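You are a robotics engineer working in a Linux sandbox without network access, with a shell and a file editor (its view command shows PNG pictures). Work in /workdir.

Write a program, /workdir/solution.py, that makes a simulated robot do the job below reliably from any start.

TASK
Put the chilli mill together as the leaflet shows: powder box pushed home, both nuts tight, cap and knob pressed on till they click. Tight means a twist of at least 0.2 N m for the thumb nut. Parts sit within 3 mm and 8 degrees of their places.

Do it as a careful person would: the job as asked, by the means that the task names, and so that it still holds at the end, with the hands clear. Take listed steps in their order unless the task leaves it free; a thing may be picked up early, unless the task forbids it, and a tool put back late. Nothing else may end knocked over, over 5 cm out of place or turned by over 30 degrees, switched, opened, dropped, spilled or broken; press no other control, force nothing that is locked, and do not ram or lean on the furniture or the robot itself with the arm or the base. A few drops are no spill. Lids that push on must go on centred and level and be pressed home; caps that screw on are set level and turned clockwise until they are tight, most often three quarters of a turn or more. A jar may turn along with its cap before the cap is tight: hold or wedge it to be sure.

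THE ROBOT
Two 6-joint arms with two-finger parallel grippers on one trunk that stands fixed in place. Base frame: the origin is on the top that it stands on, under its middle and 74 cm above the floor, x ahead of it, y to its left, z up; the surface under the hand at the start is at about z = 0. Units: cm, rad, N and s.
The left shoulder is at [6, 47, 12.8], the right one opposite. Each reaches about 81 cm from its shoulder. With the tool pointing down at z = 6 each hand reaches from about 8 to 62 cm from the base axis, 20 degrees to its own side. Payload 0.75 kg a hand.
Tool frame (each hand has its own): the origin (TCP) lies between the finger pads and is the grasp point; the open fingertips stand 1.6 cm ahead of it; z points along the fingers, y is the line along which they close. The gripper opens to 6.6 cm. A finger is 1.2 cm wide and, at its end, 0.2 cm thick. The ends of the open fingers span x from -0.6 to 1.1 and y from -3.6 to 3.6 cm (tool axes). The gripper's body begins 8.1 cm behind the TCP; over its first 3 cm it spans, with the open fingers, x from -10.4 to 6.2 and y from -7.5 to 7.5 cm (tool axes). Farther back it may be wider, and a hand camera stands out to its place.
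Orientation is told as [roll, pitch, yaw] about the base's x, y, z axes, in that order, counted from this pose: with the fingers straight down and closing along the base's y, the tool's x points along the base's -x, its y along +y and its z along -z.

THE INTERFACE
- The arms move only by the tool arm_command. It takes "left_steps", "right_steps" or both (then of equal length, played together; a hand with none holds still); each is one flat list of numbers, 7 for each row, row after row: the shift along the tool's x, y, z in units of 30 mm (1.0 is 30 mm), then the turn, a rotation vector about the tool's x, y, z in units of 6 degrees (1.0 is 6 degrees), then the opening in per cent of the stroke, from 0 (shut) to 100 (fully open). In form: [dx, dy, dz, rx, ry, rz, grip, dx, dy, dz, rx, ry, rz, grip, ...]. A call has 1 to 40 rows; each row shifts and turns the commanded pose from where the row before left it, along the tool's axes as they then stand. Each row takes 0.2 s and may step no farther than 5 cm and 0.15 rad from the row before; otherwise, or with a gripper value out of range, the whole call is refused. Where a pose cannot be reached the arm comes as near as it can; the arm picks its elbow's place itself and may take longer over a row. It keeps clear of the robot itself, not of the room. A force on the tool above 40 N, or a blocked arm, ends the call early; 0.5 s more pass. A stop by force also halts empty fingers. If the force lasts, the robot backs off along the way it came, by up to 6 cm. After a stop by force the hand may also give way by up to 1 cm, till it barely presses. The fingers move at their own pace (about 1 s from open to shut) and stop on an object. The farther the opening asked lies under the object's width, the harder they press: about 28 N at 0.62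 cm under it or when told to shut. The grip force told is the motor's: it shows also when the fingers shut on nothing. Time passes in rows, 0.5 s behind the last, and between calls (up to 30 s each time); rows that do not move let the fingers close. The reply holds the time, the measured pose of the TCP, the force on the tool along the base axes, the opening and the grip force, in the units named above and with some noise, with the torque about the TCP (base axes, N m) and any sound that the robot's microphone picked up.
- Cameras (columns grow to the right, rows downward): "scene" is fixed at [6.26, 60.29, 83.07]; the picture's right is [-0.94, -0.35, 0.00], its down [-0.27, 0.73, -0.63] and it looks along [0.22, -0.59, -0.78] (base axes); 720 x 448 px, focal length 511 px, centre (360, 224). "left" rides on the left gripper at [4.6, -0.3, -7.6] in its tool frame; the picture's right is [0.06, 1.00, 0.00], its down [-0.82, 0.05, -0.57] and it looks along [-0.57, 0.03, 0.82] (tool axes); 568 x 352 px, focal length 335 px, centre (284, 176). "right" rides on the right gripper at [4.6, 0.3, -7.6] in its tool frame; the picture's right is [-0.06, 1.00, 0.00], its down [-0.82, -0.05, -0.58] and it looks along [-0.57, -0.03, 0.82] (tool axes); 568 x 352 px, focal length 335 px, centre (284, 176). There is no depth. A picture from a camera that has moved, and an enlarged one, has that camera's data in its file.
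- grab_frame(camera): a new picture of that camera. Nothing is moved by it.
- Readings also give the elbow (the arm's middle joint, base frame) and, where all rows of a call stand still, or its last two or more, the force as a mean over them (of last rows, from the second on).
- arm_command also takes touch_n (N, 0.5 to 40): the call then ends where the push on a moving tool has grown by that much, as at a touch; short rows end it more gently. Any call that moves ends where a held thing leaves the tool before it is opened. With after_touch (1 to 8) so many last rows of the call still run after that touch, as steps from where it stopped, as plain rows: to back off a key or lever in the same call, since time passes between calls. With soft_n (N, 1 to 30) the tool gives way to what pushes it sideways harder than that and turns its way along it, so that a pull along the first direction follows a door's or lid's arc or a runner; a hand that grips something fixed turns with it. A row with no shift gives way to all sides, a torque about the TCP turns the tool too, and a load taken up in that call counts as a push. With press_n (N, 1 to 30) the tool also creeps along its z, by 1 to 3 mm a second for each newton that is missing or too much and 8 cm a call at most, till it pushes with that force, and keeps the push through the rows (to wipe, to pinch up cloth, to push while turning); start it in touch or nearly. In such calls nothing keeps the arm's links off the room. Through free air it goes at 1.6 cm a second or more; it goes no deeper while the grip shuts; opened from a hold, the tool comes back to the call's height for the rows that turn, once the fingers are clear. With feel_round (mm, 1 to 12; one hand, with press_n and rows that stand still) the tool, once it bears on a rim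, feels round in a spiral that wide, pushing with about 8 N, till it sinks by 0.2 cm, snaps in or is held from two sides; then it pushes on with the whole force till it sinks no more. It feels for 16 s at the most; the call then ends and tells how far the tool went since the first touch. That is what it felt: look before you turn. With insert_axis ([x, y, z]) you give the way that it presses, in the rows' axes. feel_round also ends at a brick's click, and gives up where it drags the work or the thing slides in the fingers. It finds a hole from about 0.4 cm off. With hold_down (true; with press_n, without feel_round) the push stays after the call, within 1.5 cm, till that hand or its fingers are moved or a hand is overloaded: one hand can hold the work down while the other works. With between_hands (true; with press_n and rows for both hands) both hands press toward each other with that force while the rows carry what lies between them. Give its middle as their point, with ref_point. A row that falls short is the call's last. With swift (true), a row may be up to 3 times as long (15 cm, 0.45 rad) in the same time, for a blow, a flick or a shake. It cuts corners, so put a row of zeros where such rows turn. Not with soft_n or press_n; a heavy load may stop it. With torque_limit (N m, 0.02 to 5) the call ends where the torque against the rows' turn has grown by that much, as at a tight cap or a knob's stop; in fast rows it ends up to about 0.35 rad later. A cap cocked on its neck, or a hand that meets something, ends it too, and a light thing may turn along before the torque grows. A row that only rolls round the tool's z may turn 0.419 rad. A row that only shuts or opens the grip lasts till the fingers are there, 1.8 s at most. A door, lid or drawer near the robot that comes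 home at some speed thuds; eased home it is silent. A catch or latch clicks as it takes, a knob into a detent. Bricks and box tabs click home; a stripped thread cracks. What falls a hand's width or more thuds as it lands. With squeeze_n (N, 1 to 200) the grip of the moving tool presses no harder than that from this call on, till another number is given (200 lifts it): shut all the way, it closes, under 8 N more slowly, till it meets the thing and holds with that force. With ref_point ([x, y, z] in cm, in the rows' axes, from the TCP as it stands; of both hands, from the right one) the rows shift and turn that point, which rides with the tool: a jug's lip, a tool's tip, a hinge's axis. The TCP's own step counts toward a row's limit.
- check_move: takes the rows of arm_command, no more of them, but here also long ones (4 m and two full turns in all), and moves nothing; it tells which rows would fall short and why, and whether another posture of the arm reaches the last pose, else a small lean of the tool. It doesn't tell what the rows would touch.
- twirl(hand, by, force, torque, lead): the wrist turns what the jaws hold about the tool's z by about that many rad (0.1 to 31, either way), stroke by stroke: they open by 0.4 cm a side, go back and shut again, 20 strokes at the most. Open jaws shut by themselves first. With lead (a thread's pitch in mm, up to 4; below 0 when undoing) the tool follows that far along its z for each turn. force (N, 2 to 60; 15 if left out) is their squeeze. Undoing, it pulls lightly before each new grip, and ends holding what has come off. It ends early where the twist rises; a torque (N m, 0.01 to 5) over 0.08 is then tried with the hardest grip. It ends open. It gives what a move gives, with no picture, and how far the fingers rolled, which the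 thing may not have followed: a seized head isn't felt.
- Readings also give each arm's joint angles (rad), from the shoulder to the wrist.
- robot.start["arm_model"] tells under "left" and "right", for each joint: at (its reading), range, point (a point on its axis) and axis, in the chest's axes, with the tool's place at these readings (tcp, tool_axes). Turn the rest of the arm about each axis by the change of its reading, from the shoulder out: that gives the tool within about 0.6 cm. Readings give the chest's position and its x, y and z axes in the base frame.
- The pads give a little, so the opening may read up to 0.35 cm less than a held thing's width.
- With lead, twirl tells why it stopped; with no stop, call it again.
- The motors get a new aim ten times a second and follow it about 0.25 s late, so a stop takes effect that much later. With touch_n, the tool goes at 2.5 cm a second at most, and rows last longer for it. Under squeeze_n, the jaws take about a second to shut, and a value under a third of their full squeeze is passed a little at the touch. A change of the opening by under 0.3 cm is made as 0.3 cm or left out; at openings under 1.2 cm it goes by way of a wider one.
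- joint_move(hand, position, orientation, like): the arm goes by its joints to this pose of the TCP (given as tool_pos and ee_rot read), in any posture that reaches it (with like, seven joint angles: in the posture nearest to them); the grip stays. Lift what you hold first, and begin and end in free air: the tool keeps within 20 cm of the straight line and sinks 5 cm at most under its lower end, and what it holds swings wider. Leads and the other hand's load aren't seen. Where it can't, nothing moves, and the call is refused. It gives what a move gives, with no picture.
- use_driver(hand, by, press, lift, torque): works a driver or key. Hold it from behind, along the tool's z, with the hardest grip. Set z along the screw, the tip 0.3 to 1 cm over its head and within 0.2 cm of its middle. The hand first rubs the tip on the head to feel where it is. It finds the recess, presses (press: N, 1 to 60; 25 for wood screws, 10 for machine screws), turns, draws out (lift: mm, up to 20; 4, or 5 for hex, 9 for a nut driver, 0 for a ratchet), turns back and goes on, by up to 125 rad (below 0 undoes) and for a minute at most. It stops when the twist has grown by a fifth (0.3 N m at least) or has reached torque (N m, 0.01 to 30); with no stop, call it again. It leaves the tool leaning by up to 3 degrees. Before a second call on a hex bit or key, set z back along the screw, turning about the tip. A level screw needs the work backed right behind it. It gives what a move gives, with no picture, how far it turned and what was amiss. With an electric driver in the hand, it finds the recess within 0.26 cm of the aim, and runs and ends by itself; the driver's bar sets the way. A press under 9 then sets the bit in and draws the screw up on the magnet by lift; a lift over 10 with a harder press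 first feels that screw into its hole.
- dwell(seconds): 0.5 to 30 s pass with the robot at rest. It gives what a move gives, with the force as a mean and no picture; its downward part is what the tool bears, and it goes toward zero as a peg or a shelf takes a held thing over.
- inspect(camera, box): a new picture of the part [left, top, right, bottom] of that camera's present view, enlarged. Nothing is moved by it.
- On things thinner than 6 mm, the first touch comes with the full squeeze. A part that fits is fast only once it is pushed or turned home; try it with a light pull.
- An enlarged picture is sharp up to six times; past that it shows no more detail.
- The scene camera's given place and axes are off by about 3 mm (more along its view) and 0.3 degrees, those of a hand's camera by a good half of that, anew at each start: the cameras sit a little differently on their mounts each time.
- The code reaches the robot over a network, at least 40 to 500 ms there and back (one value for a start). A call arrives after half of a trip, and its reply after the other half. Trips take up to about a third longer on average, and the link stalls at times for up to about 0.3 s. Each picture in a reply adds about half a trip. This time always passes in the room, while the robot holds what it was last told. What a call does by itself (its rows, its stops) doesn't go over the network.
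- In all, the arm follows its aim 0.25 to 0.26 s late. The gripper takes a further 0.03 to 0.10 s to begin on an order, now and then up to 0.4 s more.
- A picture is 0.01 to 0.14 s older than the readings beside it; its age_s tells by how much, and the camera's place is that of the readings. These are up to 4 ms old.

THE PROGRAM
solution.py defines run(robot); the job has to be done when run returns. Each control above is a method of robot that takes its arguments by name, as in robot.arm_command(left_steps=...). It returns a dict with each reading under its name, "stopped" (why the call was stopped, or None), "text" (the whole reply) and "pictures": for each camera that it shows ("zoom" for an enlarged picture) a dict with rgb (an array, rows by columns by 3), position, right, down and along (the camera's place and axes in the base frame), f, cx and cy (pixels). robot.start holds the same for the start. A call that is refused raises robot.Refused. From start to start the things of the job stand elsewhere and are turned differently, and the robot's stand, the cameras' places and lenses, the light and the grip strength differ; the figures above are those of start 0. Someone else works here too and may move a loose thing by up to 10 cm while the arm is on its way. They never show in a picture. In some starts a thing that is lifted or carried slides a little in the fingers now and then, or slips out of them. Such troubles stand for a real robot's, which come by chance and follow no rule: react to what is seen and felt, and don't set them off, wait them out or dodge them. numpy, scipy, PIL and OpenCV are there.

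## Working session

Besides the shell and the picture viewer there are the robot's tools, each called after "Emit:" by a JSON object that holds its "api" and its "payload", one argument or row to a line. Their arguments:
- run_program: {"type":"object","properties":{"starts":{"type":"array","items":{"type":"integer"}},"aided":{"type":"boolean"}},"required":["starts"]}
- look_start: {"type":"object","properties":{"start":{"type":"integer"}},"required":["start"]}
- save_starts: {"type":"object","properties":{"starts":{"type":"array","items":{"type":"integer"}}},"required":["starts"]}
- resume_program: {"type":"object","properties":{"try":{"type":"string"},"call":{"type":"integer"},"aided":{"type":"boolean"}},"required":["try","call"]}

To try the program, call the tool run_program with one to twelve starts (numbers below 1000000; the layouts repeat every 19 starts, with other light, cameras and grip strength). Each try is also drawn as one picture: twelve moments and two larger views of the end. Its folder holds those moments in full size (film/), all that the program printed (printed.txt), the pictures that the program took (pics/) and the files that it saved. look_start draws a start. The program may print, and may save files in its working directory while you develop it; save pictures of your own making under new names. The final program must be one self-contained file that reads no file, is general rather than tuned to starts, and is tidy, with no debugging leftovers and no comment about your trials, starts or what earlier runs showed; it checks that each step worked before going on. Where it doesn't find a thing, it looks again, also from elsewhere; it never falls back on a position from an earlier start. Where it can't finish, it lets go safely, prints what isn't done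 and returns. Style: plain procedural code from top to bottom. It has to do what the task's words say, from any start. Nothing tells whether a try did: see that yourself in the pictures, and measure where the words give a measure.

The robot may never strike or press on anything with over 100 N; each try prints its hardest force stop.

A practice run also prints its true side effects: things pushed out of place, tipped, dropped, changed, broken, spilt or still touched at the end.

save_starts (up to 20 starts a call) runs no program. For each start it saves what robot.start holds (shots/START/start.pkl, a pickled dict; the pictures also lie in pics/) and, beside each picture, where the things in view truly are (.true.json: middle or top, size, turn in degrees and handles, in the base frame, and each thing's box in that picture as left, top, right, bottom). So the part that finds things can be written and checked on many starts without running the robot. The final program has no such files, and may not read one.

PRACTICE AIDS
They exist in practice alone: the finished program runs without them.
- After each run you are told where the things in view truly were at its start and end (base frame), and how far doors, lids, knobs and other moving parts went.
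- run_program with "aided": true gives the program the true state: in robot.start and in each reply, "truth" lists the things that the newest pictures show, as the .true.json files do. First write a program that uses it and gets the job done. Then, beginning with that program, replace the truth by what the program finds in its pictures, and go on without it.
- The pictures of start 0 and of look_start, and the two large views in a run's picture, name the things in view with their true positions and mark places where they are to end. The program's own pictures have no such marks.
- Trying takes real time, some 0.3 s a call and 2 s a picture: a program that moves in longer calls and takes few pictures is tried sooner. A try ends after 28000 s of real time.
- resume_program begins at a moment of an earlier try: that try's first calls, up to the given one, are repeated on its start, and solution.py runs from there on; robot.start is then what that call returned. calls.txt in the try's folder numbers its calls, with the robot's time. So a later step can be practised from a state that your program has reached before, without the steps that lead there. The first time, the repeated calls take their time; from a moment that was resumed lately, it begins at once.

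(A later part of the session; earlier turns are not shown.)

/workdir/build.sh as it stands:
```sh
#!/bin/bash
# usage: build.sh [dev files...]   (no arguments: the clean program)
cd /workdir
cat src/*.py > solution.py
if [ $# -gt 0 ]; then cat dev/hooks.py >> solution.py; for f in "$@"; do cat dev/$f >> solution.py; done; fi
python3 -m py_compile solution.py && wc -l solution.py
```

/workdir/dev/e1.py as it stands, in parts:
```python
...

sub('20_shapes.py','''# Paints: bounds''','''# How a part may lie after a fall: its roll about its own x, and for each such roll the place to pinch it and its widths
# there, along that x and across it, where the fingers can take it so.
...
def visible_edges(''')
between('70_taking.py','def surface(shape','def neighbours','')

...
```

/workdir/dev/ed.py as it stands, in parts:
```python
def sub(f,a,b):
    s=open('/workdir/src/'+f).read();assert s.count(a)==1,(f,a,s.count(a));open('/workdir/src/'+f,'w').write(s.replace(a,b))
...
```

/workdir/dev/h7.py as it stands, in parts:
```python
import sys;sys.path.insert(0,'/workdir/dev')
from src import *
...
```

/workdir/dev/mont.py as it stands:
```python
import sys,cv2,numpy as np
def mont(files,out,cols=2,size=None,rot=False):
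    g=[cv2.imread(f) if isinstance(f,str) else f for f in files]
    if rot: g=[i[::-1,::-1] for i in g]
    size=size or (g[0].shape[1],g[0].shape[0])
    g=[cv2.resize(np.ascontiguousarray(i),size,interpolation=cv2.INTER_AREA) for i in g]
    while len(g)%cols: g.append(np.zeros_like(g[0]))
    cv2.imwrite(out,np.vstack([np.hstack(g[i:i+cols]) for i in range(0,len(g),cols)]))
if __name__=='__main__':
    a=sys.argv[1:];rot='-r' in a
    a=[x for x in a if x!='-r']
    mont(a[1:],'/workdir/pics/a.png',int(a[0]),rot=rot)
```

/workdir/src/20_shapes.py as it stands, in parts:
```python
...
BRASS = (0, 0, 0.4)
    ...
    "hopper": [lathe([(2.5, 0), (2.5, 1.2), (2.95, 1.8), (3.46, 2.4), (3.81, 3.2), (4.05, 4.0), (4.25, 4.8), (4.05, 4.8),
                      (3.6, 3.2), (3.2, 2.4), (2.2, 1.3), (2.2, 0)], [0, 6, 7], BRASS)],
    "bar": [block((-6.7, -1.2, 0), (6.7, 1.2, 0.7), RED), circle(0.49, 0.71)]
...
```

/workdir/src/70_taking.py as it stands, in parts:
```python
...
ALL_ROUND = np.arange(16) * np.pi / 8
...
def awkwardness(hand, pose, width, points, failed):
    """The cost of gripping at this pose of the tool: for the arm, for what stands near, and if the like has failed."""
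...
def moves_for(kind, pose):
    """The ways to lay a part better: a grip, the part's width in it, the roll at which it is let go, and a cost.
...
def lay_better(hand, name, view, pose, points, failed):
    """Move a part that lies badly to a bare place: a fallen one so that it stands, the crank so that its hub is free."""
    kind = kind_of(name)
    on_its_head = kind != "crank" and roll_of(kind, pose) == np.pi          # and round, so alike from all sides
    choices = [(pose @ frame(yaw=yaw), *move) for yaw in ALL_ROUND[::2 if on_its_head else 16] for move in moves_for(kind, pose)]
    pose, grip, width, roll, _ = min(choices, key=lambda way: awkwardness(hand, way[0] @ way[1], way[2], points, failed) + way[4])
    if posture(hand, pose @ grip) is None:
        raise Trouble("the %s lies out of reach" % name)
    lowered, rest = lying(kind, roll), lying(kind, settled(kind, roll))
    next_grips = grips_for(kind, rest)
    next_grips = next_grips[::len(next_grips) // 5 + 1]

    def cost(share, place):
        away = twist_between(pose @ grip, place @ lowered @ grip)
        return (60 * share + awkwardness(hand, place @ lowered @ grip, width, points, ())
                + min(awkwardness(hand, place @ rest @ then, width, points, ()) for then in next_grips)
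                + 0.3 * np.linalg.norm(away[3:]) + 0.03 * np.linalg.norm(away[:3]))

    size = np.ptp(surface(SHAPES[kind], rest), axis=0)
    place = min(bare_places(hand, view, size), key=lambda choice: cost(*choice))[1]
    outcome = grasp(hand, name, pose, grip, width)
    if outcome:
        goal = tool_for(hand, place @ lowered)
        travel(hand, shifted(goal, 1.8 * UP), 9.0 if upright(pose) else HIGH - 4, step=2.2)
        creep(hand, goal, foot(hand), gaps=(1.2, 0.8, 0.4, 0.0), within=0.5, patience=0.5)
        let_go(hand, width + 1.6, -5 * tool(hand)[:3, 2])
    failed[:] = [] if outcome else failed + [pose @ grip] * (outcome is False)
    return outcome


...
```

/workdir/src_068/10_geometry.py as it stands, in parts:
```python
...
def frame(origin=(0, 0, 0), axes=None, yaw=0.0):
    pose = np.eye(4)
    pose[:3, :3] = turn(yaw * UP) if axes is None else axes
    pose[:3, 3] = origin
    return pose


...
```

```bash
cd /workdir; cat > /tmp/e.py <<'EOF'
import sys
sys.path.insert(0,'/workdir/dev')
from ed import *
sub('20_shapes.py','(3.6, 3.2), (3.2, 2.4), (2.2, 1.3), (2.2, 0)], [0, 6, 7], BRASS)],','(3.6, 3.2), (3.2, 2.4), (2.2, 1.3), (2.2, 0), (2.5, 0)], [0, 6, 7, 11], BRASS)],')
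sub('70_taking.py','''    choices = [(pose @ frame(yaw=yaw), *move) for yaw in ALL_ROUND[::2 if on_its_head else 16] for move in moves_for(kind, pose)]
    pose, grip, width, roll, _ = min(choices, key=lambda way: awkwardness(hand, way[0] @ way[1], way[2], points, failed) + way[4])
''','''    alike = [pose @ frame(yaw=yaw) for yaw in (ALL_ROUND[::2] if on_its_head else [0.0])]
    ways = [(awkwardness(hand, turned @ grip, width, points, failed) + extra, turned, grip, width, roll)
            for turned in alike for grip, width, roll, extra in moves_for(kind, pose)]
    _, pose, grip, width, roll = min(ways, key=lambda way: way[0])
''')
EOF
python3 /tmp/e.py; ./build.sh; awk 'length>126{print FILENAME": "FNR": "length}' src/*.py; cat dev/hooks.py; cat dev/sum.sh; cat dev/x2.py; df -h /workdir | tail -1
```

```text
2274 solution.py

# ================= development hooks =================
import pickle, time, traceback, os
np.set_printoptions(precision=2,suppress=True,linewidth=200)
LOG=open('log.txt','a'); _t0=time.time(); _n=[0]
def note(*a):
    print('%4d %5.0f'%(_n[0],state['reading']['clock'] if state else 0),*a,file=LOG,flush=True)
def show(T):
    if T is None: return 'None'
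    if T[2,2]<0: return '<%.2f %.2f %.2f y%.1f t%.1f>'%(*T[:3,3],np.degrees(np.arctan2(-T[0,1],T[1,1])),np.degrees(tilt_of(T)))
    return '(%.2f %.2f %.2f y%.1f t%.1f)'%(*T[:3,3],np.degrees(yaw_of(T)),np.degrees(tilt_of(T)))
def overlay(view,items,gap=4):
    im=np.ascontiguousarray(view['rgb'][...,::-1]).copy()
    cs,_=cv2.findContours(view['covered'],cv2.RETR_LIST,cv2.CHAIN_APPROX_SIMPLE);cv2.drawContours(im,cs,-1,(255,100,0),1)
    for i,(sh,T,oth) in enumerate(items):
        e=visible_edges(view,sh,T,oth,gap=gap)
        for a in e['pixels']: im[int(a[1]),int(a[0])]=[(0,255,0),(255,255,0),(255,0,255),(0,255,255)][i%4]
    return im
TRUTH={};NUTS=[]
NAMES={'mill':'chilli mill','box':'powder box','spindle':'burr spindle','ring':'ring burr','hopper':'brass hopper','bar':'red bridge bar','nut':'thumb nut','spacer':'white spacer','crank':'black crank','cap':'domed cap','knob':'wooden crank knob','stand':'burr spindle'}
class Spy:
    def __init__(s,r): s.r=r; s.start=r.start; s.Refused=r.Refused; s.keep(r.start)
    def keep(s,o):
        n=[t for t in o.get('truth',[]) if t['name']=='thumb nut']
        if n: NUTS[:]=n
        for t in o.get('truth',[]): TRUTH[t['name']]=dict(t,n=_n[0])
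    def __getattr__(s,k):
        def f(**a):
            _n[0]+=1
            o=getattr(s.r,k)(**a); s.keep(o)
            ex=[l[:400].replace('the commanded pose','cp').replace('the force on the tool','force') for l in o['text'].split('\n') if l and not l.startswith(('clock','left_','right_','chest','taken','left joints','right joints','stops so far')) and 'times; it has' not in l]
            if (o['stopped'] or ex) and 'torque grew' not in str(ex): note('   !',k,{x:(np.round(y,2).tolist() if not isinstance(y,str) else y) for x,y in a.items() if 'steps' not in x},[e[:110] for e in ex],repr(o['stopped'])[:60])
            return o
        return f
def truth(n):
    n=kind_of(n);t=TRUTH.get(NAMES.get(n,n))
    if n=='nut': return [(t['centre'],t['yaw'],t['tilt']) for t in NUTS]
    return t and (t['centre'],t['yaw'],t['tilt'],t['foot_top_z'],'@%d'%t['n'])
def rel(n):
    m=TRUTH.get('chilli mill');n=kind_of(n)
    ts=NUTS if n=='nut' else [TRUTH.get(NAMES[n])]
    if not m or not ts or not ts[0]: return ''
    M=inverse(frame(m['centre'][:2]+[0],yaw=np.radians(m['yaw'])))
    return 'REL '+' '.join('%s y%d t%d z%s'%(carry(M,t['centre'])[:2],wrap(t['yaw']-m['yaw'],360),t['tilt'],t['foot_top_z']) for t in ts)
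_fit=fit;_hv=hand_view;LAST=[]
def flush(keep=0):
    while len(LAST)>keep:
        v=LAST.pop(0);cv2.imwrite('o%04d.jpg'%v['n'],overlay(dict(v,camera=np.eye(4)),v['items'][-4:]),[1,92])
def hand_view(h,p):
    flush(2);v=_hv(h,p);v['n']=_n[0];v['items']=[];LAST.append(v)
    pickle.dump(({k:v[k] for k in ('camera','tool','hand','white','covered')},{k:p[k] for k in ('rgb','f','cx','cy')},dict(TRUTH),state['arms'][h]['held'],dict(state['fitted']),mill_place(),state['arms'][h]['width']),open('v%04d.pkl'%_n[0],'wb'))
    return v
def fit(views,shape,guess,doubt,others=lambda v:()):
    f=_fit(views,shape,guess,doubt,others);f['moved']=twist_between(guess,f['pose'])
    for v in views:
        C=inverse(v['camera']);v['last']=f
        v['items'][:]=[i for i in v['items'] if i[0][0] is not shape[0]]+[(shape,C@f['pose'],[(s,C@T) for s,T in others(v)])]
    return f
_sm=sight_mill
def sight_mill(view,learning=True):
    p=_sm(view,learning);f=max(view['fits'],key=lambda f:f['share']);view['sur']=f['surprise']
    if len(view['fits'])>1: note('    fits',' '.join('%.2f/s%.1f'%(f['share'],f['surprise']) for f in view['fits']))
    if learning or view.get('sur',9)>2: note('  mill',view['hand'][0],'%.2f %d s%.1f'%(f['share'],f['count'],view.get('sur',0)),f['moved'][:3],show(p),TRUTH and truth('mill')[:2] if 'chilli mill' in TRUTH else '')
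    return p
def save(tag):
    keep={k:v for k,v in state.items() if k not in('robot','reading')}
    pickle.dump((keep,_n[0],TRUTH),open('state_%s.pkl'%tag,'wb'));note('SAVED',tag)
def restore(robot,path):
    keep,n,T=pickle.load(open(path,'rb'));state.clear();state.update(keep,robot=robot);state.setdefault('clicks',0);state.setdefault('pops',0);state.setdefault('watcher',None);state.setdefault('touches',{});state.setdefault('upset',set());_n[0]=n;TRUTH.update(T);take_reading(robot.start)

def inm(T): return show(inverse(mill_place())@T) if T is not None else None
_an=anchor
def anchor(view):
    c=view['camera'].copy();r=_an(view);f=view['last'];view['an']='%.2f/%d'%(f['share'],f['count']);return r
_me=measure;MEAS=[]
def measure(views,name,guess,doubt):
    f=_me(views,name,guess,doubt);MEAS.append('%.2f/%d %s'%(f['share'],f['count'],inm(f['pose'])));MEAS[:]=MEAS[-2:];f['views']=views;VIEWS[:]=views
    if not GAUGING[0]: note('  meas',name,inm(guess),'->',MEAS[-1],rel(name),' '.join(v['hand'][0]+v.get('an','') for v in views))
    return f
_ga=gauge;GAUGING=[0];VIEWS=[]
def gauge(h):
    b=inm(held_pose(h));n=state['arms'][h]['held']['name'];GAUGING[0]=1
    r=_ga(h);GAUGING[0]=0;note('  gauge',n,b,'->',*MEAS,rel(n),' '.join(v['hand'][0]+v.get('an','') for v in VIEWS));return r
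def st(tag,h):
    note(tag,inm(held_pose(h)) if state['arms'][h]['held'] else inm(tool(h)),state['reading'].get(h+'_mean force',state['reading'][h+'_force']),state['arms'][h]['width'])
_fm=fit_mill
def fit_mill(view,guess,slack=0.):
    f=_fm(view,guess,slack);view.setdefault("fits",[]).append(f);view['sur']=f['surprise'];return f
_pl=play;TRACE=[0]
def play(h,path,*a,**k):
    q0=state['arms'][h]['joints'];r=_pl(h,path,*a,**k)
    if TRACE[0] and len(path):
        A=state['arms'][h];M=mill_place()[:3,:3];t=twist_between(forward(h,path[-1]+joint_offsets(h))[0],tool(h))
        note('      .',inm(held_pose(h) if A['held'] else tool(h)),'e',t[:3]@M,'A' if np.all(k.get('allow',1)==1) else 'f','dq',((path[-1]-q0)*1000).round().astype(int)[1:5],'miss',((A['joints']-path[-1])*1000).round().astype(int)[1:5],'lag',(A['lag']*1000).round().astype(int)[1:3],r[h+'_force'][2])
    return r
_bg=best_grip
def best_grip(h,name,P,pts,failed):
    g,s,c=_bg(h,name,P,pts,failed)
    if failed!=(): note('  grip',name,show(P),truth(name),show(P@g),'cost %.1f crowd %.1f'%(c,crowding(P@g,PARTS[kind_of(name)]['width']+1.6,pts)))
    return g,s,c
_sa=seen_at
def seen_at(v,k,g,a,b,tilt=None):
    P=_sa(v,k,g,a,b,tilt);note('    seen',k,show(v['last']['pose']),'%.2f'%rating(v,k,v['last']),'' if P is not None else 'NOT THERE');return P
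_gr=grasp
SHUT=[0,0]
def grasp(h,name,P,g,w):
    SHUT[:]=0,0;r=_gr(h,name,P,g,w);note('  grasp',name,w,r,'shut %.2f short %.2f'%tuple(SHUT));return r
_cr=creep
def creep(*a,**k):
    SHUT[1]=_cr(*a,**k);return SHUT[1]
_en=enter
def enter(h,seat,mouth,*a,**k):
    n=_n[0];r=_en(h,seat,mouth,*a,**k);st('  enter %.2f %s in %d calls'%(mouth,r,_n[0]-n),h)
    if not r:
        look(other(h),held_pose(h)[:3,3],4.0);note('   STUCK',rel(state['arms'][h]['held']['name']),rel('spindle'))
    return r
_lo=lower
def lower(h,*a):
    _lo(h,*a);st('  lowered',h)
_ro=roll
def roll(h,a,o,**k):
    r=_ro(h,a,o,**k)
    if o==0: ROLLS.append('%.2f:%.2f%s'%(a,r[h+'_moment'][2],'S' if r['stopped'] else '')+('/%d'%r[h+'_finger_force'] if ROLLS and ROLLS[-1][:4]!='0.04' else '')+(' z%.1f'%tool(h)[2,3] if a>.1 else ''))
    return r
ROLLS=[];_sd=screw_down
def screw_down(h,name,seat):
    ROLLS.clear();r=_sd(h,name,seat);note('  screw','%.2f'%r,' '.join(ROLLS));return r
_os=onto_studs
def onto_studs(h,seat):
    r=_os(h,seat);st('  studs %s'%r,h);return r
_sq=squeeze_knob
def squeeze_knob(h,seat):
    TRACE[0]=1;r=_sq(h,seat);TRACE[0]=0;note('  squeeze',r,rel('cap'),rel('knob'));return r
_sf=set_fingers
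def set_fingers(h,o,**k):
    if TRACE[0]: note('    fingers',state['arms'][h]['width'],state['reading'][h+'_finger_force'],state['reading'][h+'_force'])
    w=_sf(h,o,**k)
    if o==0: SHUT[0]=w
    return w
_ta=take_again
def take_again(*a):
    note('  AGAIN');return _ta(*a)
_lf=lift_off
def lift_off(*a):
    note('  LIFTOFF');return _lf(*a)
_sb=start_box
def start_box(h):
    r=_sb(h);note('  start_box',r);return r
_ds=do_step
def do_step(name,*a):
    try: _ds(name,*a)
    finally: note('==',name,rel(name)[:60] if 'nut' not in name else rel(name))
    save(name.replace(' ','_'))
_pb=put_back
def put_back(h):
    if 'Trouble' in traceback.format_exc(): note('TROUBLE',traceback.format_exc().strip().split('\n')[-1])
    _pb(h)
def pose_txt(P): return 'None' if P is None else '(%.1f %.1f %.1f roll %.2f pitch %.2f xyaw %.0f)'%(*P[:3,3],np.arctan2(P[2,1],P[2,2]),np.arcsin(P[2,0]),np.degrees(np.arctan2(P[1,0],P[0,0])))
_ft=fit_thing;CAND=[]
def fit_thing(v,k,g,*a):
    f=_ft(v,k,g,*a);CAND.append((v,k,g,f));del CAND[:-20];return f
_sp=spot
def spot(v,k,*a,**kw):
    CAND.clear();P=_sp(v,k,*a,**kw)
    if kw.get('fallen'):
        b={}
        for _,_,g,f in CAND: r='%.1f'%np.arctan2(g[2,1],g[2,2]);b[r]=max(b.get(r,0),rating(v,k,f))
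        note('  spot',k,pose_txt(P),' '.join('%s:%.2f'%x for x in b.items()),truth(k))
    return P
_lb=lay_better
def lay_better(h,name,view,P,pts,failed):
    note('  LAY',name,pose_txt(P),' '.join('%.1f'%(awkwardness(h,P@m[0],m[1],pts,failed)+m[3]) for m in moves_for(kind_of(name),P)))
    return _lb(h,name,view,P,pts,failed)
_run=run
def run(robot):
    try: _run(Spy(robot))
    except Exception: note(traceback.format_exc());print('CRASH')
    flush()
#!/bin/bash
# sum.sh RUN : troubles of each try
cd /workdir; for d in $(ls -dv runs/$1_*); do echo "$d $(tail -1 $d/printed.txt | cut -c1-120) [$(tail -1 $d/log.txt | cut -c1-10)]"; grep -E "TROUBLE|Traceback|Error|AGAIN|LIFTOFF|start_box False|grasp .* (False|None)|  ! |squeeze" $d/log.txt | grep -v -E "force changed by as much|'heard: snap'\]" | sed 's/arm_command //; s/; cp is now.*//' | cut -c1-${2:-130} | head -${3:-14}; done
CASES=[('069_start121','ring',355,'hopper'),('068_start128','ring',324,'hopper'),('068_start117','ring',350,'hopper'),('069_start117','box',167,'spindle')]
def run(robot):
  try:
    robot=Spy(robot)
    def off(c):
        t=float(open('/workdir/runs/%s/calls.txt'%c[0]).read().split('\n')[c[2]-1].split()[1]);return abs(t-robot.start['clock'])
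    tr,tag,call,name=min(CASES,key=off)
    restore(robot,'/workdir/runs/%s/state_%s.pkl'%(tr,tag));state['upset'].add(name);note('RESUMED',tr)
    do_step(*[s for s in STEPS if s[0]==name][0])
  except Exception: note(traceback.format_exc())
  flush()
/dev/vda        252G   15G   68G  18% /
```

```bash
cd /workdir; rm -rf src_072; cp -r src src_072; ./build.sh none.py
```

```text
2453 solution.py
```

Emit:
{"api": "run_program", "payload": {
  "starts": [200,201,202,203,204]
}}

```text
start 200: the program ran to its end; ended at 1361 s after 846 calls; force stops 0; side effects: none; picture: runs/072_start200/film.png
truly, at the start (base frame, cm): chilli mill middle [31.2, 9.5, 7.9], turned -27.0 degrees; powder box middle [24.3, 30.2, 2.4], turned -94.0 degrees; burr spindle middle [38.2, 26.9, 7.5], turned -94.0 degrees; ring burr middle [24.1, 42.3, 1.5], turned -94.0 degrees; brass hopper middle [36.5, 40.0, 2.8], turned -94.0 degrees; red bridge bar middle [40.0, -16.0, 1.6], turned -90.0 degrees; white spacer middle [24.0, -24.0, 1.4], turned -90.0 degrees; black crank middle [40.4, -34.4, 1.8], turned 171.0 degrees; thumb nut middle [24.0, -11.0, 1.1], turned -90.0 degrees; thumb nut middle [24.0, -17.5, 1.1], turned -90.0 degrees; domed cap middle [24.0, -30.0, 1.4], turned -90.0 degrees; wooden crank knob middle [33.5, -29.0, 2.2], turned -90.0 degrees; burr tray middle [30.8, 37.4, 1.2], turned -94.0 degrees; crank tray middle [31.5, -21.0, 0.7], turned -90.0 degrees; leaflet middle [58.6, 8.0, 13.3], turned -91.0 degrees
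truly, at the end (base frame, cm): chilli mill middle [18.0, 1.7, 7.9], turned 177.0 degrees; powder box middle [18.0, 3.9, 3.5], turned 176.0 degrees; burr spindle middle [18.0, 1.7, 12.8], turned -3.0 degrees; ring burr middle [18.0, 1.7, 8.8], turned -105.0 degrees; brass hopper middle [17.9, 1.7, 10.9], turned 131.0 degrees; red bridge bar middle [18.0, 1.7, 14.1], turned 176.0 degrees; white spacer middle [18.0, 1.7, 15.5], turned -139.0 degrees; black crank middle [17.9, -1.8, 17.7], turned -93.0 degrees; thumb nut middle [12.4, 2.1, 15.2], turned -57.0 degrees; thumb nut middle [23.6, 1.4, 15.2], turned -116.0 degrees; domed cap middle [18.0, 1.6, 19.2], turned -139.0 degrees; wooden crank knob middle [17.7, -5.4, 18.6], turned -114.0 degrees; burr tray middle [30.8, 37.4, 1.2], turned -94.0 degrees; crank tray middle [31.5, -21.0, 0.7], turned -90.0 degrees; top lunch tin middle [15.5, -63.5, 2.3], turned -90.0 degrees
The mill is put together.

start 201: the program ran to its end; ended at 1102 s after 785 calls; force stops 0; side effects: none; picture: runs/072_start201/film.png
truly, at the start (base frame, cm): chilli mill middle [26.5, -4.8, 7.9], turned -58.0 degrees; powder box middle [25.0, 15.2, 2.4], turned -89.0 degrees; burr spindle middle [39.2, 13.0, 7.5], turned -89.0 degrees; ring burr middle [23.8, 27.1, 1.5], turned -89.0 degrees; brass hopper middle [36.4, 25.9, 2.8], turned -89.0 degrees; red bridge bar middle [40.0, -31.0, 1.6], turned -90.0 degrees; white spacer middle [24.0, -39.0, 1.4], turned -90.0 degrees; black crank middle [42.6, -44.0, 1.8], turned -71.0 degrees; thumb nut middle [24.0, -26.0, 1.1], turned -90.0 degrees; thumb nut middle [24.0, -32.5, 1.1], turned -90.0 degrees; domed cap middle [24.0, -45.0, 1.4], turned -90.0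 degrees; wooden crank knob middle [33.5, -44.0, 2.2], turned -90.0 degrees; crank tray middle [31.5, -36.0, 0.7], turned -90.0 degrees; burr tray middle [30.9, 22.8, 1.2], turned -89.0 degrees
truly, at the end (base frame, cm): chilli mill middle [17.8, -1.3, 7.9], turned 173.0 degrees; powder box middle [18.1, 0.8, 3.5], turned 173.0 degrees; burr spindle middle [17.8, -1.3, 12.8], turned -96.0 degrees; ring burr middle [17.7, -1.3, 8.8], turned 130.0 degrees; brass hopper middle [17.7, -1.3, 10.9], turned 159.0 degrees; red bridge bar middle [17.8, -1.3, 14.1], turned 173.0 degrees; white spacer middle [17.8, -1.3, 15.5], turned -140.0 degrees; black crank middle [17.5, -4.8, 17.7], turned -96.0 degrees; thumb nut middle [12.2, -0.6, 15.2], turned -149.0 degrees; thumb nut middle [23.4, -2.0, 15.2], turned -163.0 degrees; domed cap middle [17.8, -1.3, 19.2], turned -98.0 degrees; wooden crank knob middle [17.1, -8.4, 18.7], turned -96.0 degrees; crank tray middle [31.5, -36.0, 0.7], turned -90.0 degrees; burr tray middle [30.9, 22.8, 1.2], turned -89.0 degrees
The mill is put together.

start 202: the program ran to its end; ended at 1048 s after 762 calls; force stops 0; side effects: none; picture: runs/072_start202/film.png
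truly, at the start (base frame, cm): chilli mill middle [33.4, 5.9, 7.9], turned 138.0 degrees; powder box middle [30.4, 25.5, 2.4], turned -90.0 degrees; burr spindle middle [44.5, 23.0, 7.5], turned -90.0 degrees; ring burr middle [29.5, 37.5, 1.5], turned -90.0 degrees; brass hopper middle [42.0, 36.0, 2.8], turned -90.0 degrees; red bridge bar middle [45.1, -22.9, 1.6], turned -92.0 degrees; white spacer middle [28.9, -30.3, 1.4], turned -92.0 degrees; black crank middle [37.7, -21.6, 2.6], turned -92.0 degrees; thumb nut middle [29.3, -17.3, 1.1], turned -92.0 degrees; thumb nut middle [29.1, -23.8, 1.1], turned -92.0 degrees; domed cap middle [28.7, -36.3, 1.4], turned -92.0 degrees; wooden crank knob middle [38.2, -35.6, 2.2], turned -92.0 degrees; crank tray middle [36.5, -27.6, 0.7], turned -92.0 degrees; burr tray middle [36.5, 33.0, 1.2], turned -90.0 degrees; leaflet middle [62.6, 2.9, 13.3], turned -91.0 degrees
truly, at the end (base frame, cm): chilli mill middle [18.6, -1.7, 7.9], turned 170.0 degrees; powder box middle [18.9, 0.3, 3.5], turned 169.0 degrees; burr spindle middle [18.5, -1.8, 12.8], turned -9.0 degrees; ring burr middle [18.6, -1.8, 8.8], turned -84.0 degrees; brass hopper middle [18.6, -1.8, 10.9], turned 125.0 degrees; red bridge bar middle [18.5, -1.8, 14.1], turned 170.0 degrees; white spacer middle [18.5, -1.8, 15.5], turned -143.0 degrees; black crank middle [18.0, -5.3, 17.7], turned -99.0 degrees; thumb nut middle [13.1, -0.7, 15.2], turned 26.0 degrees; thumb nut middle [24.1, -2.7, 15.2], turned -154.0 degrees; domed cap middle [18.5, -1.9, 19.2], turned -122.0 degrees; wooden crank knob middle [17.5, -8.9, 18.6], turned -125.0 degrees; crank tray middle [36.5, -27.6, 0.7], turned -92.0 degrees; burr tray middle [36.5, 33.0, 1.2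], turned -90.0 degrees; top lunch tin middle [20.5, -68.5, 2.3], turned -90.0 degrees
The mill is put together.

start 203: the program ran to its end; ended at 4464 s after 2203 calls; force stops 0; side effects: none; picture: runs/072_start203/film.png
truly, at the start (base frame, cm): chilli mill middle [37.4, 8.2, 7.9], turned 79.0 degrees; powder box middle [25.1, 27.8, 2.4], turned -93.0 degrees; burr spindle middle [39.0, 24.5, 7.5], turned -93.0 degrees; ring burr middle [24.8, 39.8, 1.5], turned -93.0 degrees; brass hopper middle [37.2, 37.7, 2.8], turned -93.0 degrees; red bridge bar middle [39.7, -14.6, 1.6], turned -87.0 degrees; white spacer middle [24.1, -23.4, 1.4], turned -87.0 degrees; black crank middle [31.2, -18.4, 2.4], turned 72.0 degrees; thumb nut middle [23.4, -10.5, 1.1], turned -87.0 degrees; thumb nut middle [23.8, -16.9, 1.1], turned -87.0 degrees; domed cap middle [24.4, -29.4, 1.4], turned -87.0 degrees; wooden crank knob middle [33.8, -28.0, 2.2], turned -87.0 degrees; crank tray middle [31.4, -20.1, 0.7], turned -87.0 degrees; leaflet middle [57.8, 7.6, 13.3], turned -90.0 degrees; burr tray middle [31.5, 34.9, 1.2], turned -93.0 degrees
truly, at the end (base frame, cm): chilli mill middle [17.2, 3.5, 7.9], turned -174.0 degrees; powder box middle [17.0, 5.6, 3.5], turned -174.0 degrees; burr spindle middle [17.2, 3.5, 12.8], turned -85.0 degrees; ring burr middle [17.2, 3.5, 8.8], turned 115.0 degrees; brass hopper middle [17.3, 3.5, 10.9], turned 123.0 degrees; red bridge bar middle [17.1, 3.4, 14.1], turned -174.0 degrees; white spacer middle [17.2, 3.5, 15.5], turned 56.0 degrees; black crank middle [42.2, -25.4, 1.8], turned 93.0 degrees; thumb nut middle [11.6, 2.9, 15.2], turned -137.0 degrees; thumb nut middle [22.8, 4.1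, 15.2], turned 174.0 degrees; domed cap middle [24.5, -29.4, 1.4], turned -87.0 degrees; wooden crank knob middle [33.9, -27.9, 2.2], turned -87.0 degrees; crank tray middle [31.5, -20.0, 0.7], turned -87.0 degrees; burr tray middle [31.5, 34.9, 1.2], turned -93.0 degrees; leaflet middle [57.8, 7.6, 13.3], turned -90.0 degrees
Stopped: the crank could not be picked up. Not done: crank, cap, knob.

start 204: the program ran to its end; ended at 1257 s after 805 calls; force stops 0; side effects: none; picture: runs/072_start204/film.png
truly, at the start (base frame, cm): chilli mill middle [37.4, 4.2, 7.9], turned -102.0 degrees; powder box middle [25.3, 25.3, 2.4], turned -92.0 degrees; burr spindle middle [39.3, 22.4, 7.5], turned -92.0 degrees; ring burr middle [24.8, 37.3, 1.5], turned -92.0 degrees; brass hopper middle [37.3, 35.4, 2.8], turned -92.0 degrees; red bridge bar middle [40.0, -21.0, 1.6], turned -90.0 degrees; white spacer middle [24.0, -29.0, 1.4], turned -90.0 degrees; black crank middle [35.0, -43.3, 2.4], turned -110.0 degrees; thumb nut middle [24.0, -16.0, 1.1], turned -90.0 degrees; thumb nut middle [24.0, -22.5, 1.1], turned -90.0 degrees; domed cap middle [24.0, -35.0, 1.4], turned -90.0 degrees; wooden crank knob middle [33.5, -34.0, 2.2], turned -90.0 degrees; crank tray middle [31.5, -26.0, 0.7], turned -90.0 degrees; leaflet middle [57.6, 3.2, 13.3], turned -90.0 degrees; burr tray middle [31.7, 32.6, 1.2], turned -92.0 degrees
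truly, at the end (base frame, cm): chilli mill middle [18.5, -2.5, 7.9], turned 167.0 degrees; powder box middle [18.9, -0.4, 3.5], turned 167.0 degrees; burr spindle middle [18.6, -2.5, 12.8], turned -14.0 degrees; ring burr middle [18.6, -2.5, 8.8], turned -85.0 degrees; brass hopper middle [18.6, -2.6, 10.9], turned 124.0 degrees; red bridge bar middle [18.6, -2.5, 14.1], turned 167.0 degrees; white spacer middle [18.6, -2.5, 15.5], turned -149.0 degrees; black crank middle [17.8, -6.0, 17.7], turned -104.0 degrees; thumb nut middle [13.1, -1.3, 15.2], turned 99.0 degrees; thumb nut middle [24.0, -3.7, 15.2], turned -129.0 degrees; domed cap middle [18.6, -2.6, 19.2], turned -149.0 degrees; wooden crank knob middle [16.9, -9.5, 18.6], turned -119.0 degrees; burr tray middle [31.7, 32.6, 1.2], turned -92.0 degrees; crank tray middle [31.5, -26.0, 0.7], turned -90.0 degrees; top lunch tin middle [15.5, -68.5, 2.3], turned -90.0 degrees
The mill is put together.
```

```bash
cd /workdir; dev/sum.sh 072; awk '/== spacer/{p=1} p' runs/072_start203/log.txt | cut -c1-210 | head -90
```

```text
runs/072_start200 The mill is put together. [ 844  1348]
 168   277    ! {} ["left hand out of reach, approached as far as the arm can: row 1 (row 1: the arm would meet the robot's body; 
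 169   278    ! {} ["left hand out of reach, approached as far as the arm can: row 1 (row 1: the arm would meet the robot's body; 
 172   284   grasp ring 4.2 False shut 0.00 short 1.25
 839  1346   squeeze True  
runs/072_start201 The mill is put together. [ 783  1092]
  40    63    ! {} ['stopped in row 10 (right hand): the held thing left the tool
 212   300   grasp hopper 0.25 None shut 0.00 short 0.00
 778  1090   squeeze True  
runs/072_start202 The mill is put together. [ 760  1037]
  46    68    ! {} ["left hand out of reach, approached as far as the arm can: row 1 (row 1: the arm can't take that pose from thi
 182   253   LIFTOFF
 755  1035   squeeze True  
runs/072_start203 Stopped: the crank could not be picked up. Not done: crank, cap, knob. [2202  4460]
 201   325   grasp hopper 0.25 None shut 0.00 short 0.00
 295   478   LIFTOFF
 324   531   LIFTOFF
 473   782    ! {'squeeze_n': 14, 'torque_limit': 0.12} ['stopped in row 8 (right hand): the held thing left the tool
1043  1898 TROUBLE <run_path>.Trouble: the crank could not be picked up
1419  2741 TROUBLE <run_path>.Trouble: the crank could not be picked up
1802  3593 TROUBLE <run_path>.Trouble: the crank could not be picked up
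2202  4460 TROUBLE <run_path>.Trouble: the crank could not be picked up
runs/072_start204 The mill is put together. [ 803  1246]
 798  1244   squeeze True  
 665  1080 == spacer 
 665  1080 SAVED spacer
 668  1090   mill l 0.73 266 s0.7 [-0.04 -0.1  -0.11] (18.21 3.39 -0.09 y-173.5 t0.1) 
 676  1116   grip crank (30.77 -21.52 0.66 y72.4 t7.3) None <30.85 -21.61 2.87 y72.6 t7.3> cost inf crowd 0.0
 676  1116   LAY crank (30.8 -21.5 0.7 roll 0.05 pitch 0.12 xyaw 72) 3.1 2.5 0.9 3.8 4.4 2.8 0.2 2.1
 678  1124     seen crank (30.83 -21.69 0.66 y72.8 t8.0) 2.23 
 680  1126     seen crank (30.83 -21.71 0.71 y73.0 t7.5) 2.10 
 690  1139   grasp crank 0.7 True shut 0.58 short -0.08
 708  1180   grip crank (26.37 -21.98 0.49 y92.7 t0.5) None <26.36 -21.77 2.69 y92.7 t0.5> cost inf crowd 0.0
 708  1180   LAY crank (26.4 -22.0 0.5 roll -0.00 pitch -0.01 xyaw 93) 7.4 6.4 5.4 inf 8.6 6.7 4.7 5.0
 710  1189     seen crank (26.53 -22.09 0.54 y93.2 t1.6) 2.31 
 712  1191     seen crank (26.50 -22.12 0.58 y93.3 t0.8) 2.15 
 720  1203   grasp crank 0.7 True shut 0.58 short -0.05
 737  1243   grip crank (40.60 -29.09 0.53 y92.8 t0.9) None <40.60 -28.86 2.73 y92.8 t0.9> cost inf crowd 3.6
 737  1243   LAY crank (40.6 -29.1 0.5 roll 0.00 pitch -0.01 xyaw 93) 3.2 2.7 1.3 inf 3.9 2.5 0.1 2.1
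 739  1254     seen crank (40.81 -29.19 0.59 y93.1 t1.4) 2.31 
 741  1256     seen crank (40.74 -29.19 0.64 y92.7 t2.3) 1.94 
 753  1272   grasp crank 0.7 True shut 0.58 short 0.07
 770  1311   grip crank (28.49 -25.90 0.49 y93.5 t0.5) None <28.47 -25.68 2.69 y93.5 t0.5> cost inf crowd 0.0
 770  1311   LAY crank (28.5 -25.9 0.5 roll -0.00 pitch -0.01 xyaw 93) 13.0 7.0 5.4 inf 14.1 7.0 4.5 7.3
 772  1323     seen crank (28.69 -26.01 0.52 y94.0 t1.2) 2.26 
 774  1325     seen crank (28.66 -26.02 0.58 y94.1 t0.6) 2.05 
 786  1341   grasp crank 0.7 True shut 0.58 short -0.25
 804  1383   grip crank (40.93 -29.10 0.50 y93.2 t0.7) None <40.91 -28.88 2.70 y93.2 t0.7> cost inf crowd 1.3
 804  1383   LAY crank (40.9 -29.1 0.5 roll -0.00 pitch -0.01 xyaw 93) 3.2 2.7 1.3 inf 3.9 2.5 0.1 2.1
 806  1394     seen crank (41.13 -29.17 0.57 y93.5 t1.4) 2.25 
 808  1396     seen crank (41.09 -29.17 0.63 y93.8 t0.4) 2.09 
 820  1412   grasp crank 0.7 True shut 0.58 short -0.17
 837  1452   grip crank (26.64 -25.88 0.50 y92.8 t0.5) None <26.62 -25.66 2.70 y92.8 t0.5> cost inf crowd 0.0
 837  1452   LAY crank (26.6 -25.9 0.5 roll -0.00 pitch -0.01 xyaw 93) 3.1 2.5 1.0 inf 4.2 2.7 0.2 2.1
 839  1463     seen crank (26.82 -25.98 0.56 y93.4 t1.1) 2.23 
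 841  1465     seen crank (26.79 -25.99 0.59 y93.3 t1.0) 1.99 
 853  1481   grasp crank 0.7 True shut 0.58 short -0.01
 870  1522   grip crank (40.55 -29.16 0.53 y92.7 t0.8) None <40.55 -28.93 2.73 y92.7 t0.8> cost inf crowd 4.8
 870  1522   LAY crank (40.6 -29.2 0.5 roll 0.00 pitch -0.01 xyaw 93) 3.2 2.7 1.3 inf 3.9 2.5 0.1 2.1
 872  1534     seen crank (40.77 -29.27 0.55 y93.0 t1.3) 2.30 
 874  1536     seen crank (40.74 -29.23 0.63 y93.2 t0.6) 2.05 
 883  1548   grasp crank 0.7 True shut 0.58 short -0.15
 899  1588   grip crank (26.63 -25.95 0.50 y92.7 t0.6) None <26.61 -25.73 2.70 y92.7 t0.6> cost inf crowd 0.0
 899  1588   LAY crank (26.6 -26.0 0.5 roll -0.01 pitch -0.01 xyaw 93) 3.1 2.5 1.0 inf 4.2 2.7 0.2 2.1
 901  1599     seen crank (26.80 -26.08 0.55 y93.2 t1.2) 2.32 
 903  1602     seen crank (26.76 -26.05 0.61 y93.4 t0.3) 2.02 
 911  1613   grasp crank 0.7 True shut 0.58 short -0.02
 928  1654   grip crank (40.73 -29.12 0.54 y92.5 t0.9) None <40.73 -28.89 2.73 y92.5 t0.9> cost inf crowd 2.1
 928  1654   LAY crank (40.7 -29.1 0.5 roll 0.00 pitch -0.01 xyaw 92) 3.2 2.7 1.3 inf 3.9 2.5 0.1 2.1
 930  1666     seen crank (40.91 -29.22 0.58 y92.8 t1.4) 2.33 
 932  1668     seen crank (40.90 -29.19 0.63 y92.9 t0.8) 2.00 
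 944  1683   grasp crank 0.7 True shut 0.58 short -0.33
 961  1723   grip crank (28.55 -25.94 0.51 y92.6 t0.5) None <28.53 -25.73 2.71 y92.6 t0.5> cost inf crowd 0.0
 961  1723   LAY crank (28.5 -25.9 0.5 roll -0.00 pitch -0.01 xyaw 93) 3.1 2.6 1.0 inf 4.2 2.7 0.1 2.1
 963  1735     seen crank (28.73 -26.04 0.54 y93.1 t1.2) 2.26 
 965  1737     seen crank (28.69 -26.05 0.61 y93.3 t0.4) 2.04 
 976  1752   grasp crank 0.7 True shut 0.58 short -0.18
 993  1793   grip crank (40.56 -29.19 0.52 y92.6 t0.7) None <40.55 -28.96 2.72 y92.6 t0.7> cost inf crowd 3.8
 993  1793   LAY crank (40.6 -29.2 0.5 roll -0.00 pitch -0.01 xyaw 93) 3.2 2.7 1.3 inf 3.9 2.5 0.1 2.1
 995  1805     seen crank (40.75 -29.28 0.57 y92.9 t1.3) 2.29 
 997  1807     seen crank (40.73 -29.27 0.63 y93.2 t0.4) 2.02 
1005  1818   grasp crank 0.7 True shut 0.58 short -0.03
1022  1859   grip crank (26.57 -25.98 0.51 y92.8 t0.6) None <26.56 -25.76 2.70 y92.8 t0.6> cost inf crowd 0.0
1022  1859   LAY crank (26.6 -26.0 0.5 roll -0.00 pitch -0.01 xyaw 93) 3.1 2.5 1.0 inf 4.2 2.7 0.2 2.1
1024  1871     seen crank (26.79 -26.10 0.57 y93.2 t1.1) 2.27 
1026  1873     seen crank (26.74 -26.07 0.62 y93.5 t0.4) 2.11 
1034  1884   grasp crank 0.7 True shut 0.58 short 0.03
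1043  1898 TROUBLE <run_path>.Trouble: the crank could not be picked up
1045  1902   spot crank (43.2 -29.0 1.0 roll -0.23 pitch -0.13 xyaw 91) 0.0:1.71 1.6:1.57 -1.6:1.28 3.1:1.55 None
1051  1927   grip crank (42.65 -29.04 0.53 y92.5 t0.7) None <42.63 -28.82 2.73 y92.5 t0.7> cost inf crowd 0.0
1051  1927   LAY crank (42.7 -29.0 0.5 roll -0.00 pitch -0.01 xyaw 93) 3.2 2.8 1.3 3.8 3.9 2.5 0.1 2.1
1053  1938     seen crank (42.85 -29.15 0.60 y92.7 t2.1) 2.23 
1055  1940     seen crank (42.84 -29.13 0.64 y93.1 t0.8) 2.02 
1065  1954   grasp crank 0.7 True shut 0.58 short -0.15
1075  1969   spot crank (29.0 -28.0 0.9 roll -0.14 pitch -0.06 xyaw 92) 0.0:2.11 1.6:1.23 -1.6:1.01 3.1:1.97 None
1081  1995   grip crank (28.72 -27.82 0.49 y92.7 t0.7) None <28.70 -27.60 2.69 y92.7 t0.7> cost inf crowd 3.2
1081  1995   LAY crank (28.7 -27.8 0.5 roll -0.00 pitch -0.01 xyaw 93) 3.1 2.6 1.1 inf 4.1 2.6 0.1 2.1
1083  2007     seen crank (28.92 -27.91 0.58 y93.3 t1.1) 2.25 
1085  2009     seen crank (28.90 -27.91 0.59 y93.3 t0.6) 1.98 
1097  2025   grasp crank 0.7 True shut 0.58 short -0.32
1108  2041   spot crank (26.2 -16.1 0.8 roll -0.12 pitch -0.04 xyaw 93) 0.0:2.24 1.6:1.13 -1.6:0.82 3.1:1.82 None
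1114  2063   grip crank (26.02 -15.88 0.41 y93.1 t0.7) None <25.98 -15.68 2.61 y93.1 t0.7> cost inf crowd 0.0
1114  2063   LAY crank (26.0 -15.9 0.4 roll -0.01 pitch -0.00 xyaw 93) 92.3 71.0 0.9 3.8 4.4 2.8 0.3 3.3
1116  2074     seen crank (26.24 -16.06 0.55 y93.4 t1.5) 2.23 
1118  2076     seen crank (26.26 -16.04 0.60 y93.6 t0.6) 1.98 
1130  2092   grasp crank 0.7 True shut 0.58 short -0.21
1141  2110   spot crank (41.2 -29.1 0.9 roll -0.26 pitch -0.10 xyaw 91) 0.0:1.75 1.6:1.46 -1.6:1.32 3.1:1.47 None
1147  2136   grip crank (40.74 -29.09 0.57 y92.6 t0.8) None <40.72 -28.86 2.77 y92.6 t0.8> cost inf crowd 2.0
1147  2136   LAY crank (40.7 -29.1 0.6 roll -0.00 pitch -0.01 xyaw 93) 3.2 2.7 1.3 inf 3.9 2.5 0.1 2.1
1149  2147     seen crank (40.96 -29.18 0.58 y92.8 t1.3) 2.24 
1151  2149     seen crank (40.92 -29.16 0.63 y93.1 t0.6) 2.08 
1159  2161   grasp crank 0.7 True shut 0.58 short 0.05
1171  2178   spot crank (26.8 -26.1 0.9 roll -0.09 pitch -0.04 xyaw 92) 0.0:2.21 1.6:1.22 -1.6:1.06 3.1:1.92 None
1177  2205   grip crank (26.57 -25.91 0.52 y92.8 t0.5) None <26.56 -25.69 2.71 y92.8 t0.5> cost inf crowd 0.0
```

View /workdir/runs/072_start203/film.png

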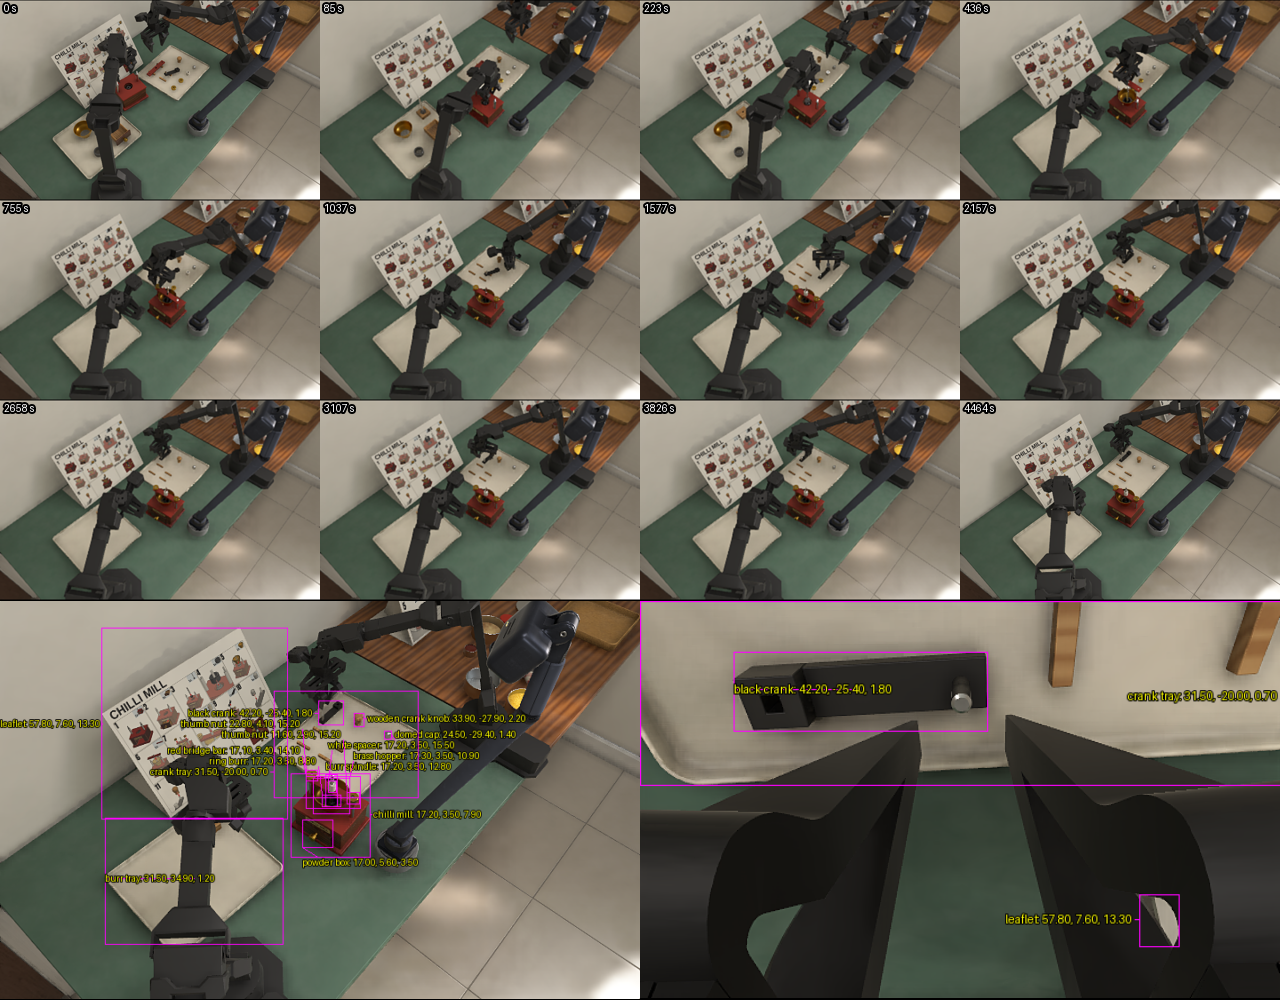

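```bash
cd /workdir; head -60 runs/072_start203/log.txt | grep -E "mill|==" | cut -c1-150 | tail -32; cat dev/src.py | head -40
```

```text
   6    10   mill l 0.82 150 s29.2 [-0.02 -0.03  0.39] (38.25 9.09 0.02 y82.0 t0.2) 
   8    15   mill l 0.78 163 s1.2 [ 0.19 -0.64  0.2 ] (38.31 8.66 0.02 y80.2 t0.1) 
  10    19   mill l 0.76 195 s1.8 [-0.12 -0.15 -0.01] (38.37 8.56 0.03 y80.7 t0.2) 
  14    27   mill r 0.67 81 s1.5 [ 1.05 -0.95  0.31] (38.30 8.48 -0.02 y80.3 t0.3) 
  16    30   mill r 0.79 108 s1.8 [0.28 0.17 0.35] (38.30 8.47 0.09 y80.2 t0.4) 
  18    34   mill r 0.66 155 s1.3 [-0.07 -0.2  -0.12] (38.09 8.38 -0.03 y80.3 t0.2) 
  22    43   mill l 0.85 118 s1.1 [ 0.08 -0.01  0.07] (38.20 8.36 0.04 y80.2 t0.2) 
  24    46   mill l 0.80 100 s1.2 [0.05 0.05 0.  ] (38.25 8.38 0.00 y80.0 t0.3) 
  30    56   mill l 0.81 81 s2.0 [-0.05 -0.15  0.  ] (37.63 8.74 0.00 y87.4 t0.2) 
  53    96   mill l 0.87 145 s0.5 [-0.04 -0.04 -0.05] (17.58 2.77 -0.03 y-178.8 t0.1) 
  56   104   mill r 0.87 190 s1.1 [-0.11  0.2  -0.02] (17.41 2.97 -0.01 y-178.3 t0.2) 
 102   178 == box 
 105   187   mill r 0.95 162 s1.1 [-0.09 -0.09 -0.23] (17.29 3.02 -0.11 y-178.5 t0.3) 
 147   242 == spindle 
 168   281   mill r 0.74 267 s2.1 [-0.01 -0.04 -0.08] (17.37 2.88 -0.08 y-179.1 t0.6) 
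 195   312 == ring 
 224   364   mill r 0.79 312 s2.2 [-0.01 -0.01 -0.1 ] (17.41 2.86 -0.10 y-179.3 t0.6) 
import glob,pickle,sys
for _f in sorted(glob.glob('/workdir/src/*.py')): exec(compile(open(_f).read(),_f,'exec'))
np.set_printoptions(precision=2,suppress=True,linewidth=200)
np.seterr(all='ignore')
from mont import mont
def campose(p): return frame(p['position'],square_up(np.stack([p['right'],p['down'],p['along']],1)))
def overlay(view,items,k=1,gap=3):
    im=cv2.resize(np.ascontiguousarray(view['rgb'][...,::-1]),None,fx=k,fy=k,interpolation=cv2.INTER_CUBIC)
    cs,_=cv2.findContours(view['covered'],cv2.RETR_LIST,cv2.CHAIN_APPROX_SIMPLE);cv2.drawContours(im,[c*k for c in cs],-1,(255,100,0),1)
    for i,(sh,T) in enumerate(items):
        e=visible_edges(view,sh,T,[it for j,it in enumerate(items) if j!=i],gap=gap)
        for a in e['pixels']: im[int(a[1]*k),int(a[0]*k)]=[(0,255,0),(255,255,0),(255,0,255),(0,255,255)][i%4]
    return im
def lv(run,n):
    import glob
    d=sorted(glob.glob('/workdir/runs/%s*'%run),key=len)[0]
    k,p,T,held,fitted,M,w=pickle.load(open('%s/v%04d.pkl'%(d,n),'rb'))
    v=make_view(p,k['camera']);v.update(k,truth=T,held=held,fitted=fitted,mill=M,width=w);return v
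def show(T):
    return '(%.2f %.2f %.2f y%.1f t%.1f)'%(*T[:3,3],np.degrees(yaw_of(T)),np.degrees(tilt_of(T)))
def refine(make,p0,vp,doubt,rounds=4,prior=.15):
    """fit shape parameters p (dict) over views [(view,pose,others)]"""
    p=dict(p0);keys=list(p);vp=[list(x) for x in vp]
    for r in range(rounds):
        N=np.eye(len(keys))/prior**2;b=-N@np.array([p[k]-p0[k] for k in keys]);sh=make(p);shares=[]
        for x in vp:
            v,P=x[0],x[1];oth=x[2] if len(x)>2 else ()
            f=fit([v],sh,P,doubt,lambda v:oth);P=x[1]=f['pose'];shares.append(f['share'])
            e=visible_edges(v,sh,P,oth,gap=3);miss,cl=snap(v,e,5 if r<2 else 3)
            A=np.einsum('ni,nij->nj',e['normals'],pixel_motion(v,e['points'],P[:3,3]));B=[]
            near=carry(inverse(P),v['camera'][:3,3]);loc=carry(inverse(P),e['points'])
            from scipy.spatial import cKDTree
            def cloud(s): 
                q=[edges_of(so,near,.01) for so in s if so['weight']>0];return np.vstack([a for a,_ in q]),np.vstack([a for _,a in q])
            for k in keys:
                c,t=cloud(make({**p,k:p[k]+.02}));i=cKDTree(c).query(loc)[1];d=c[i]-loc;d-=t[i]*(d*t[i]).sum(1)[:,None]
                B.append(((project(v,carry(P,loc+d))-e['pixels'])*e['normals']).sum(1)/.02)
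            B=np.array(B).T;w=e['weights']*cl/(1+(miss/(2.5 if r<2 else 1))**2)**2
            H=np.linalg.inv(A.T@(w[:,None]*A)+np.linalg.inv(doubt));AB=A.T@(w[:,None]*B)
            N+=B.T@(w[:,None]*B)-AB.T@H@AB;b+=B.T@(w*miss)-AB.T@H@(A.T@(w*miss))
```

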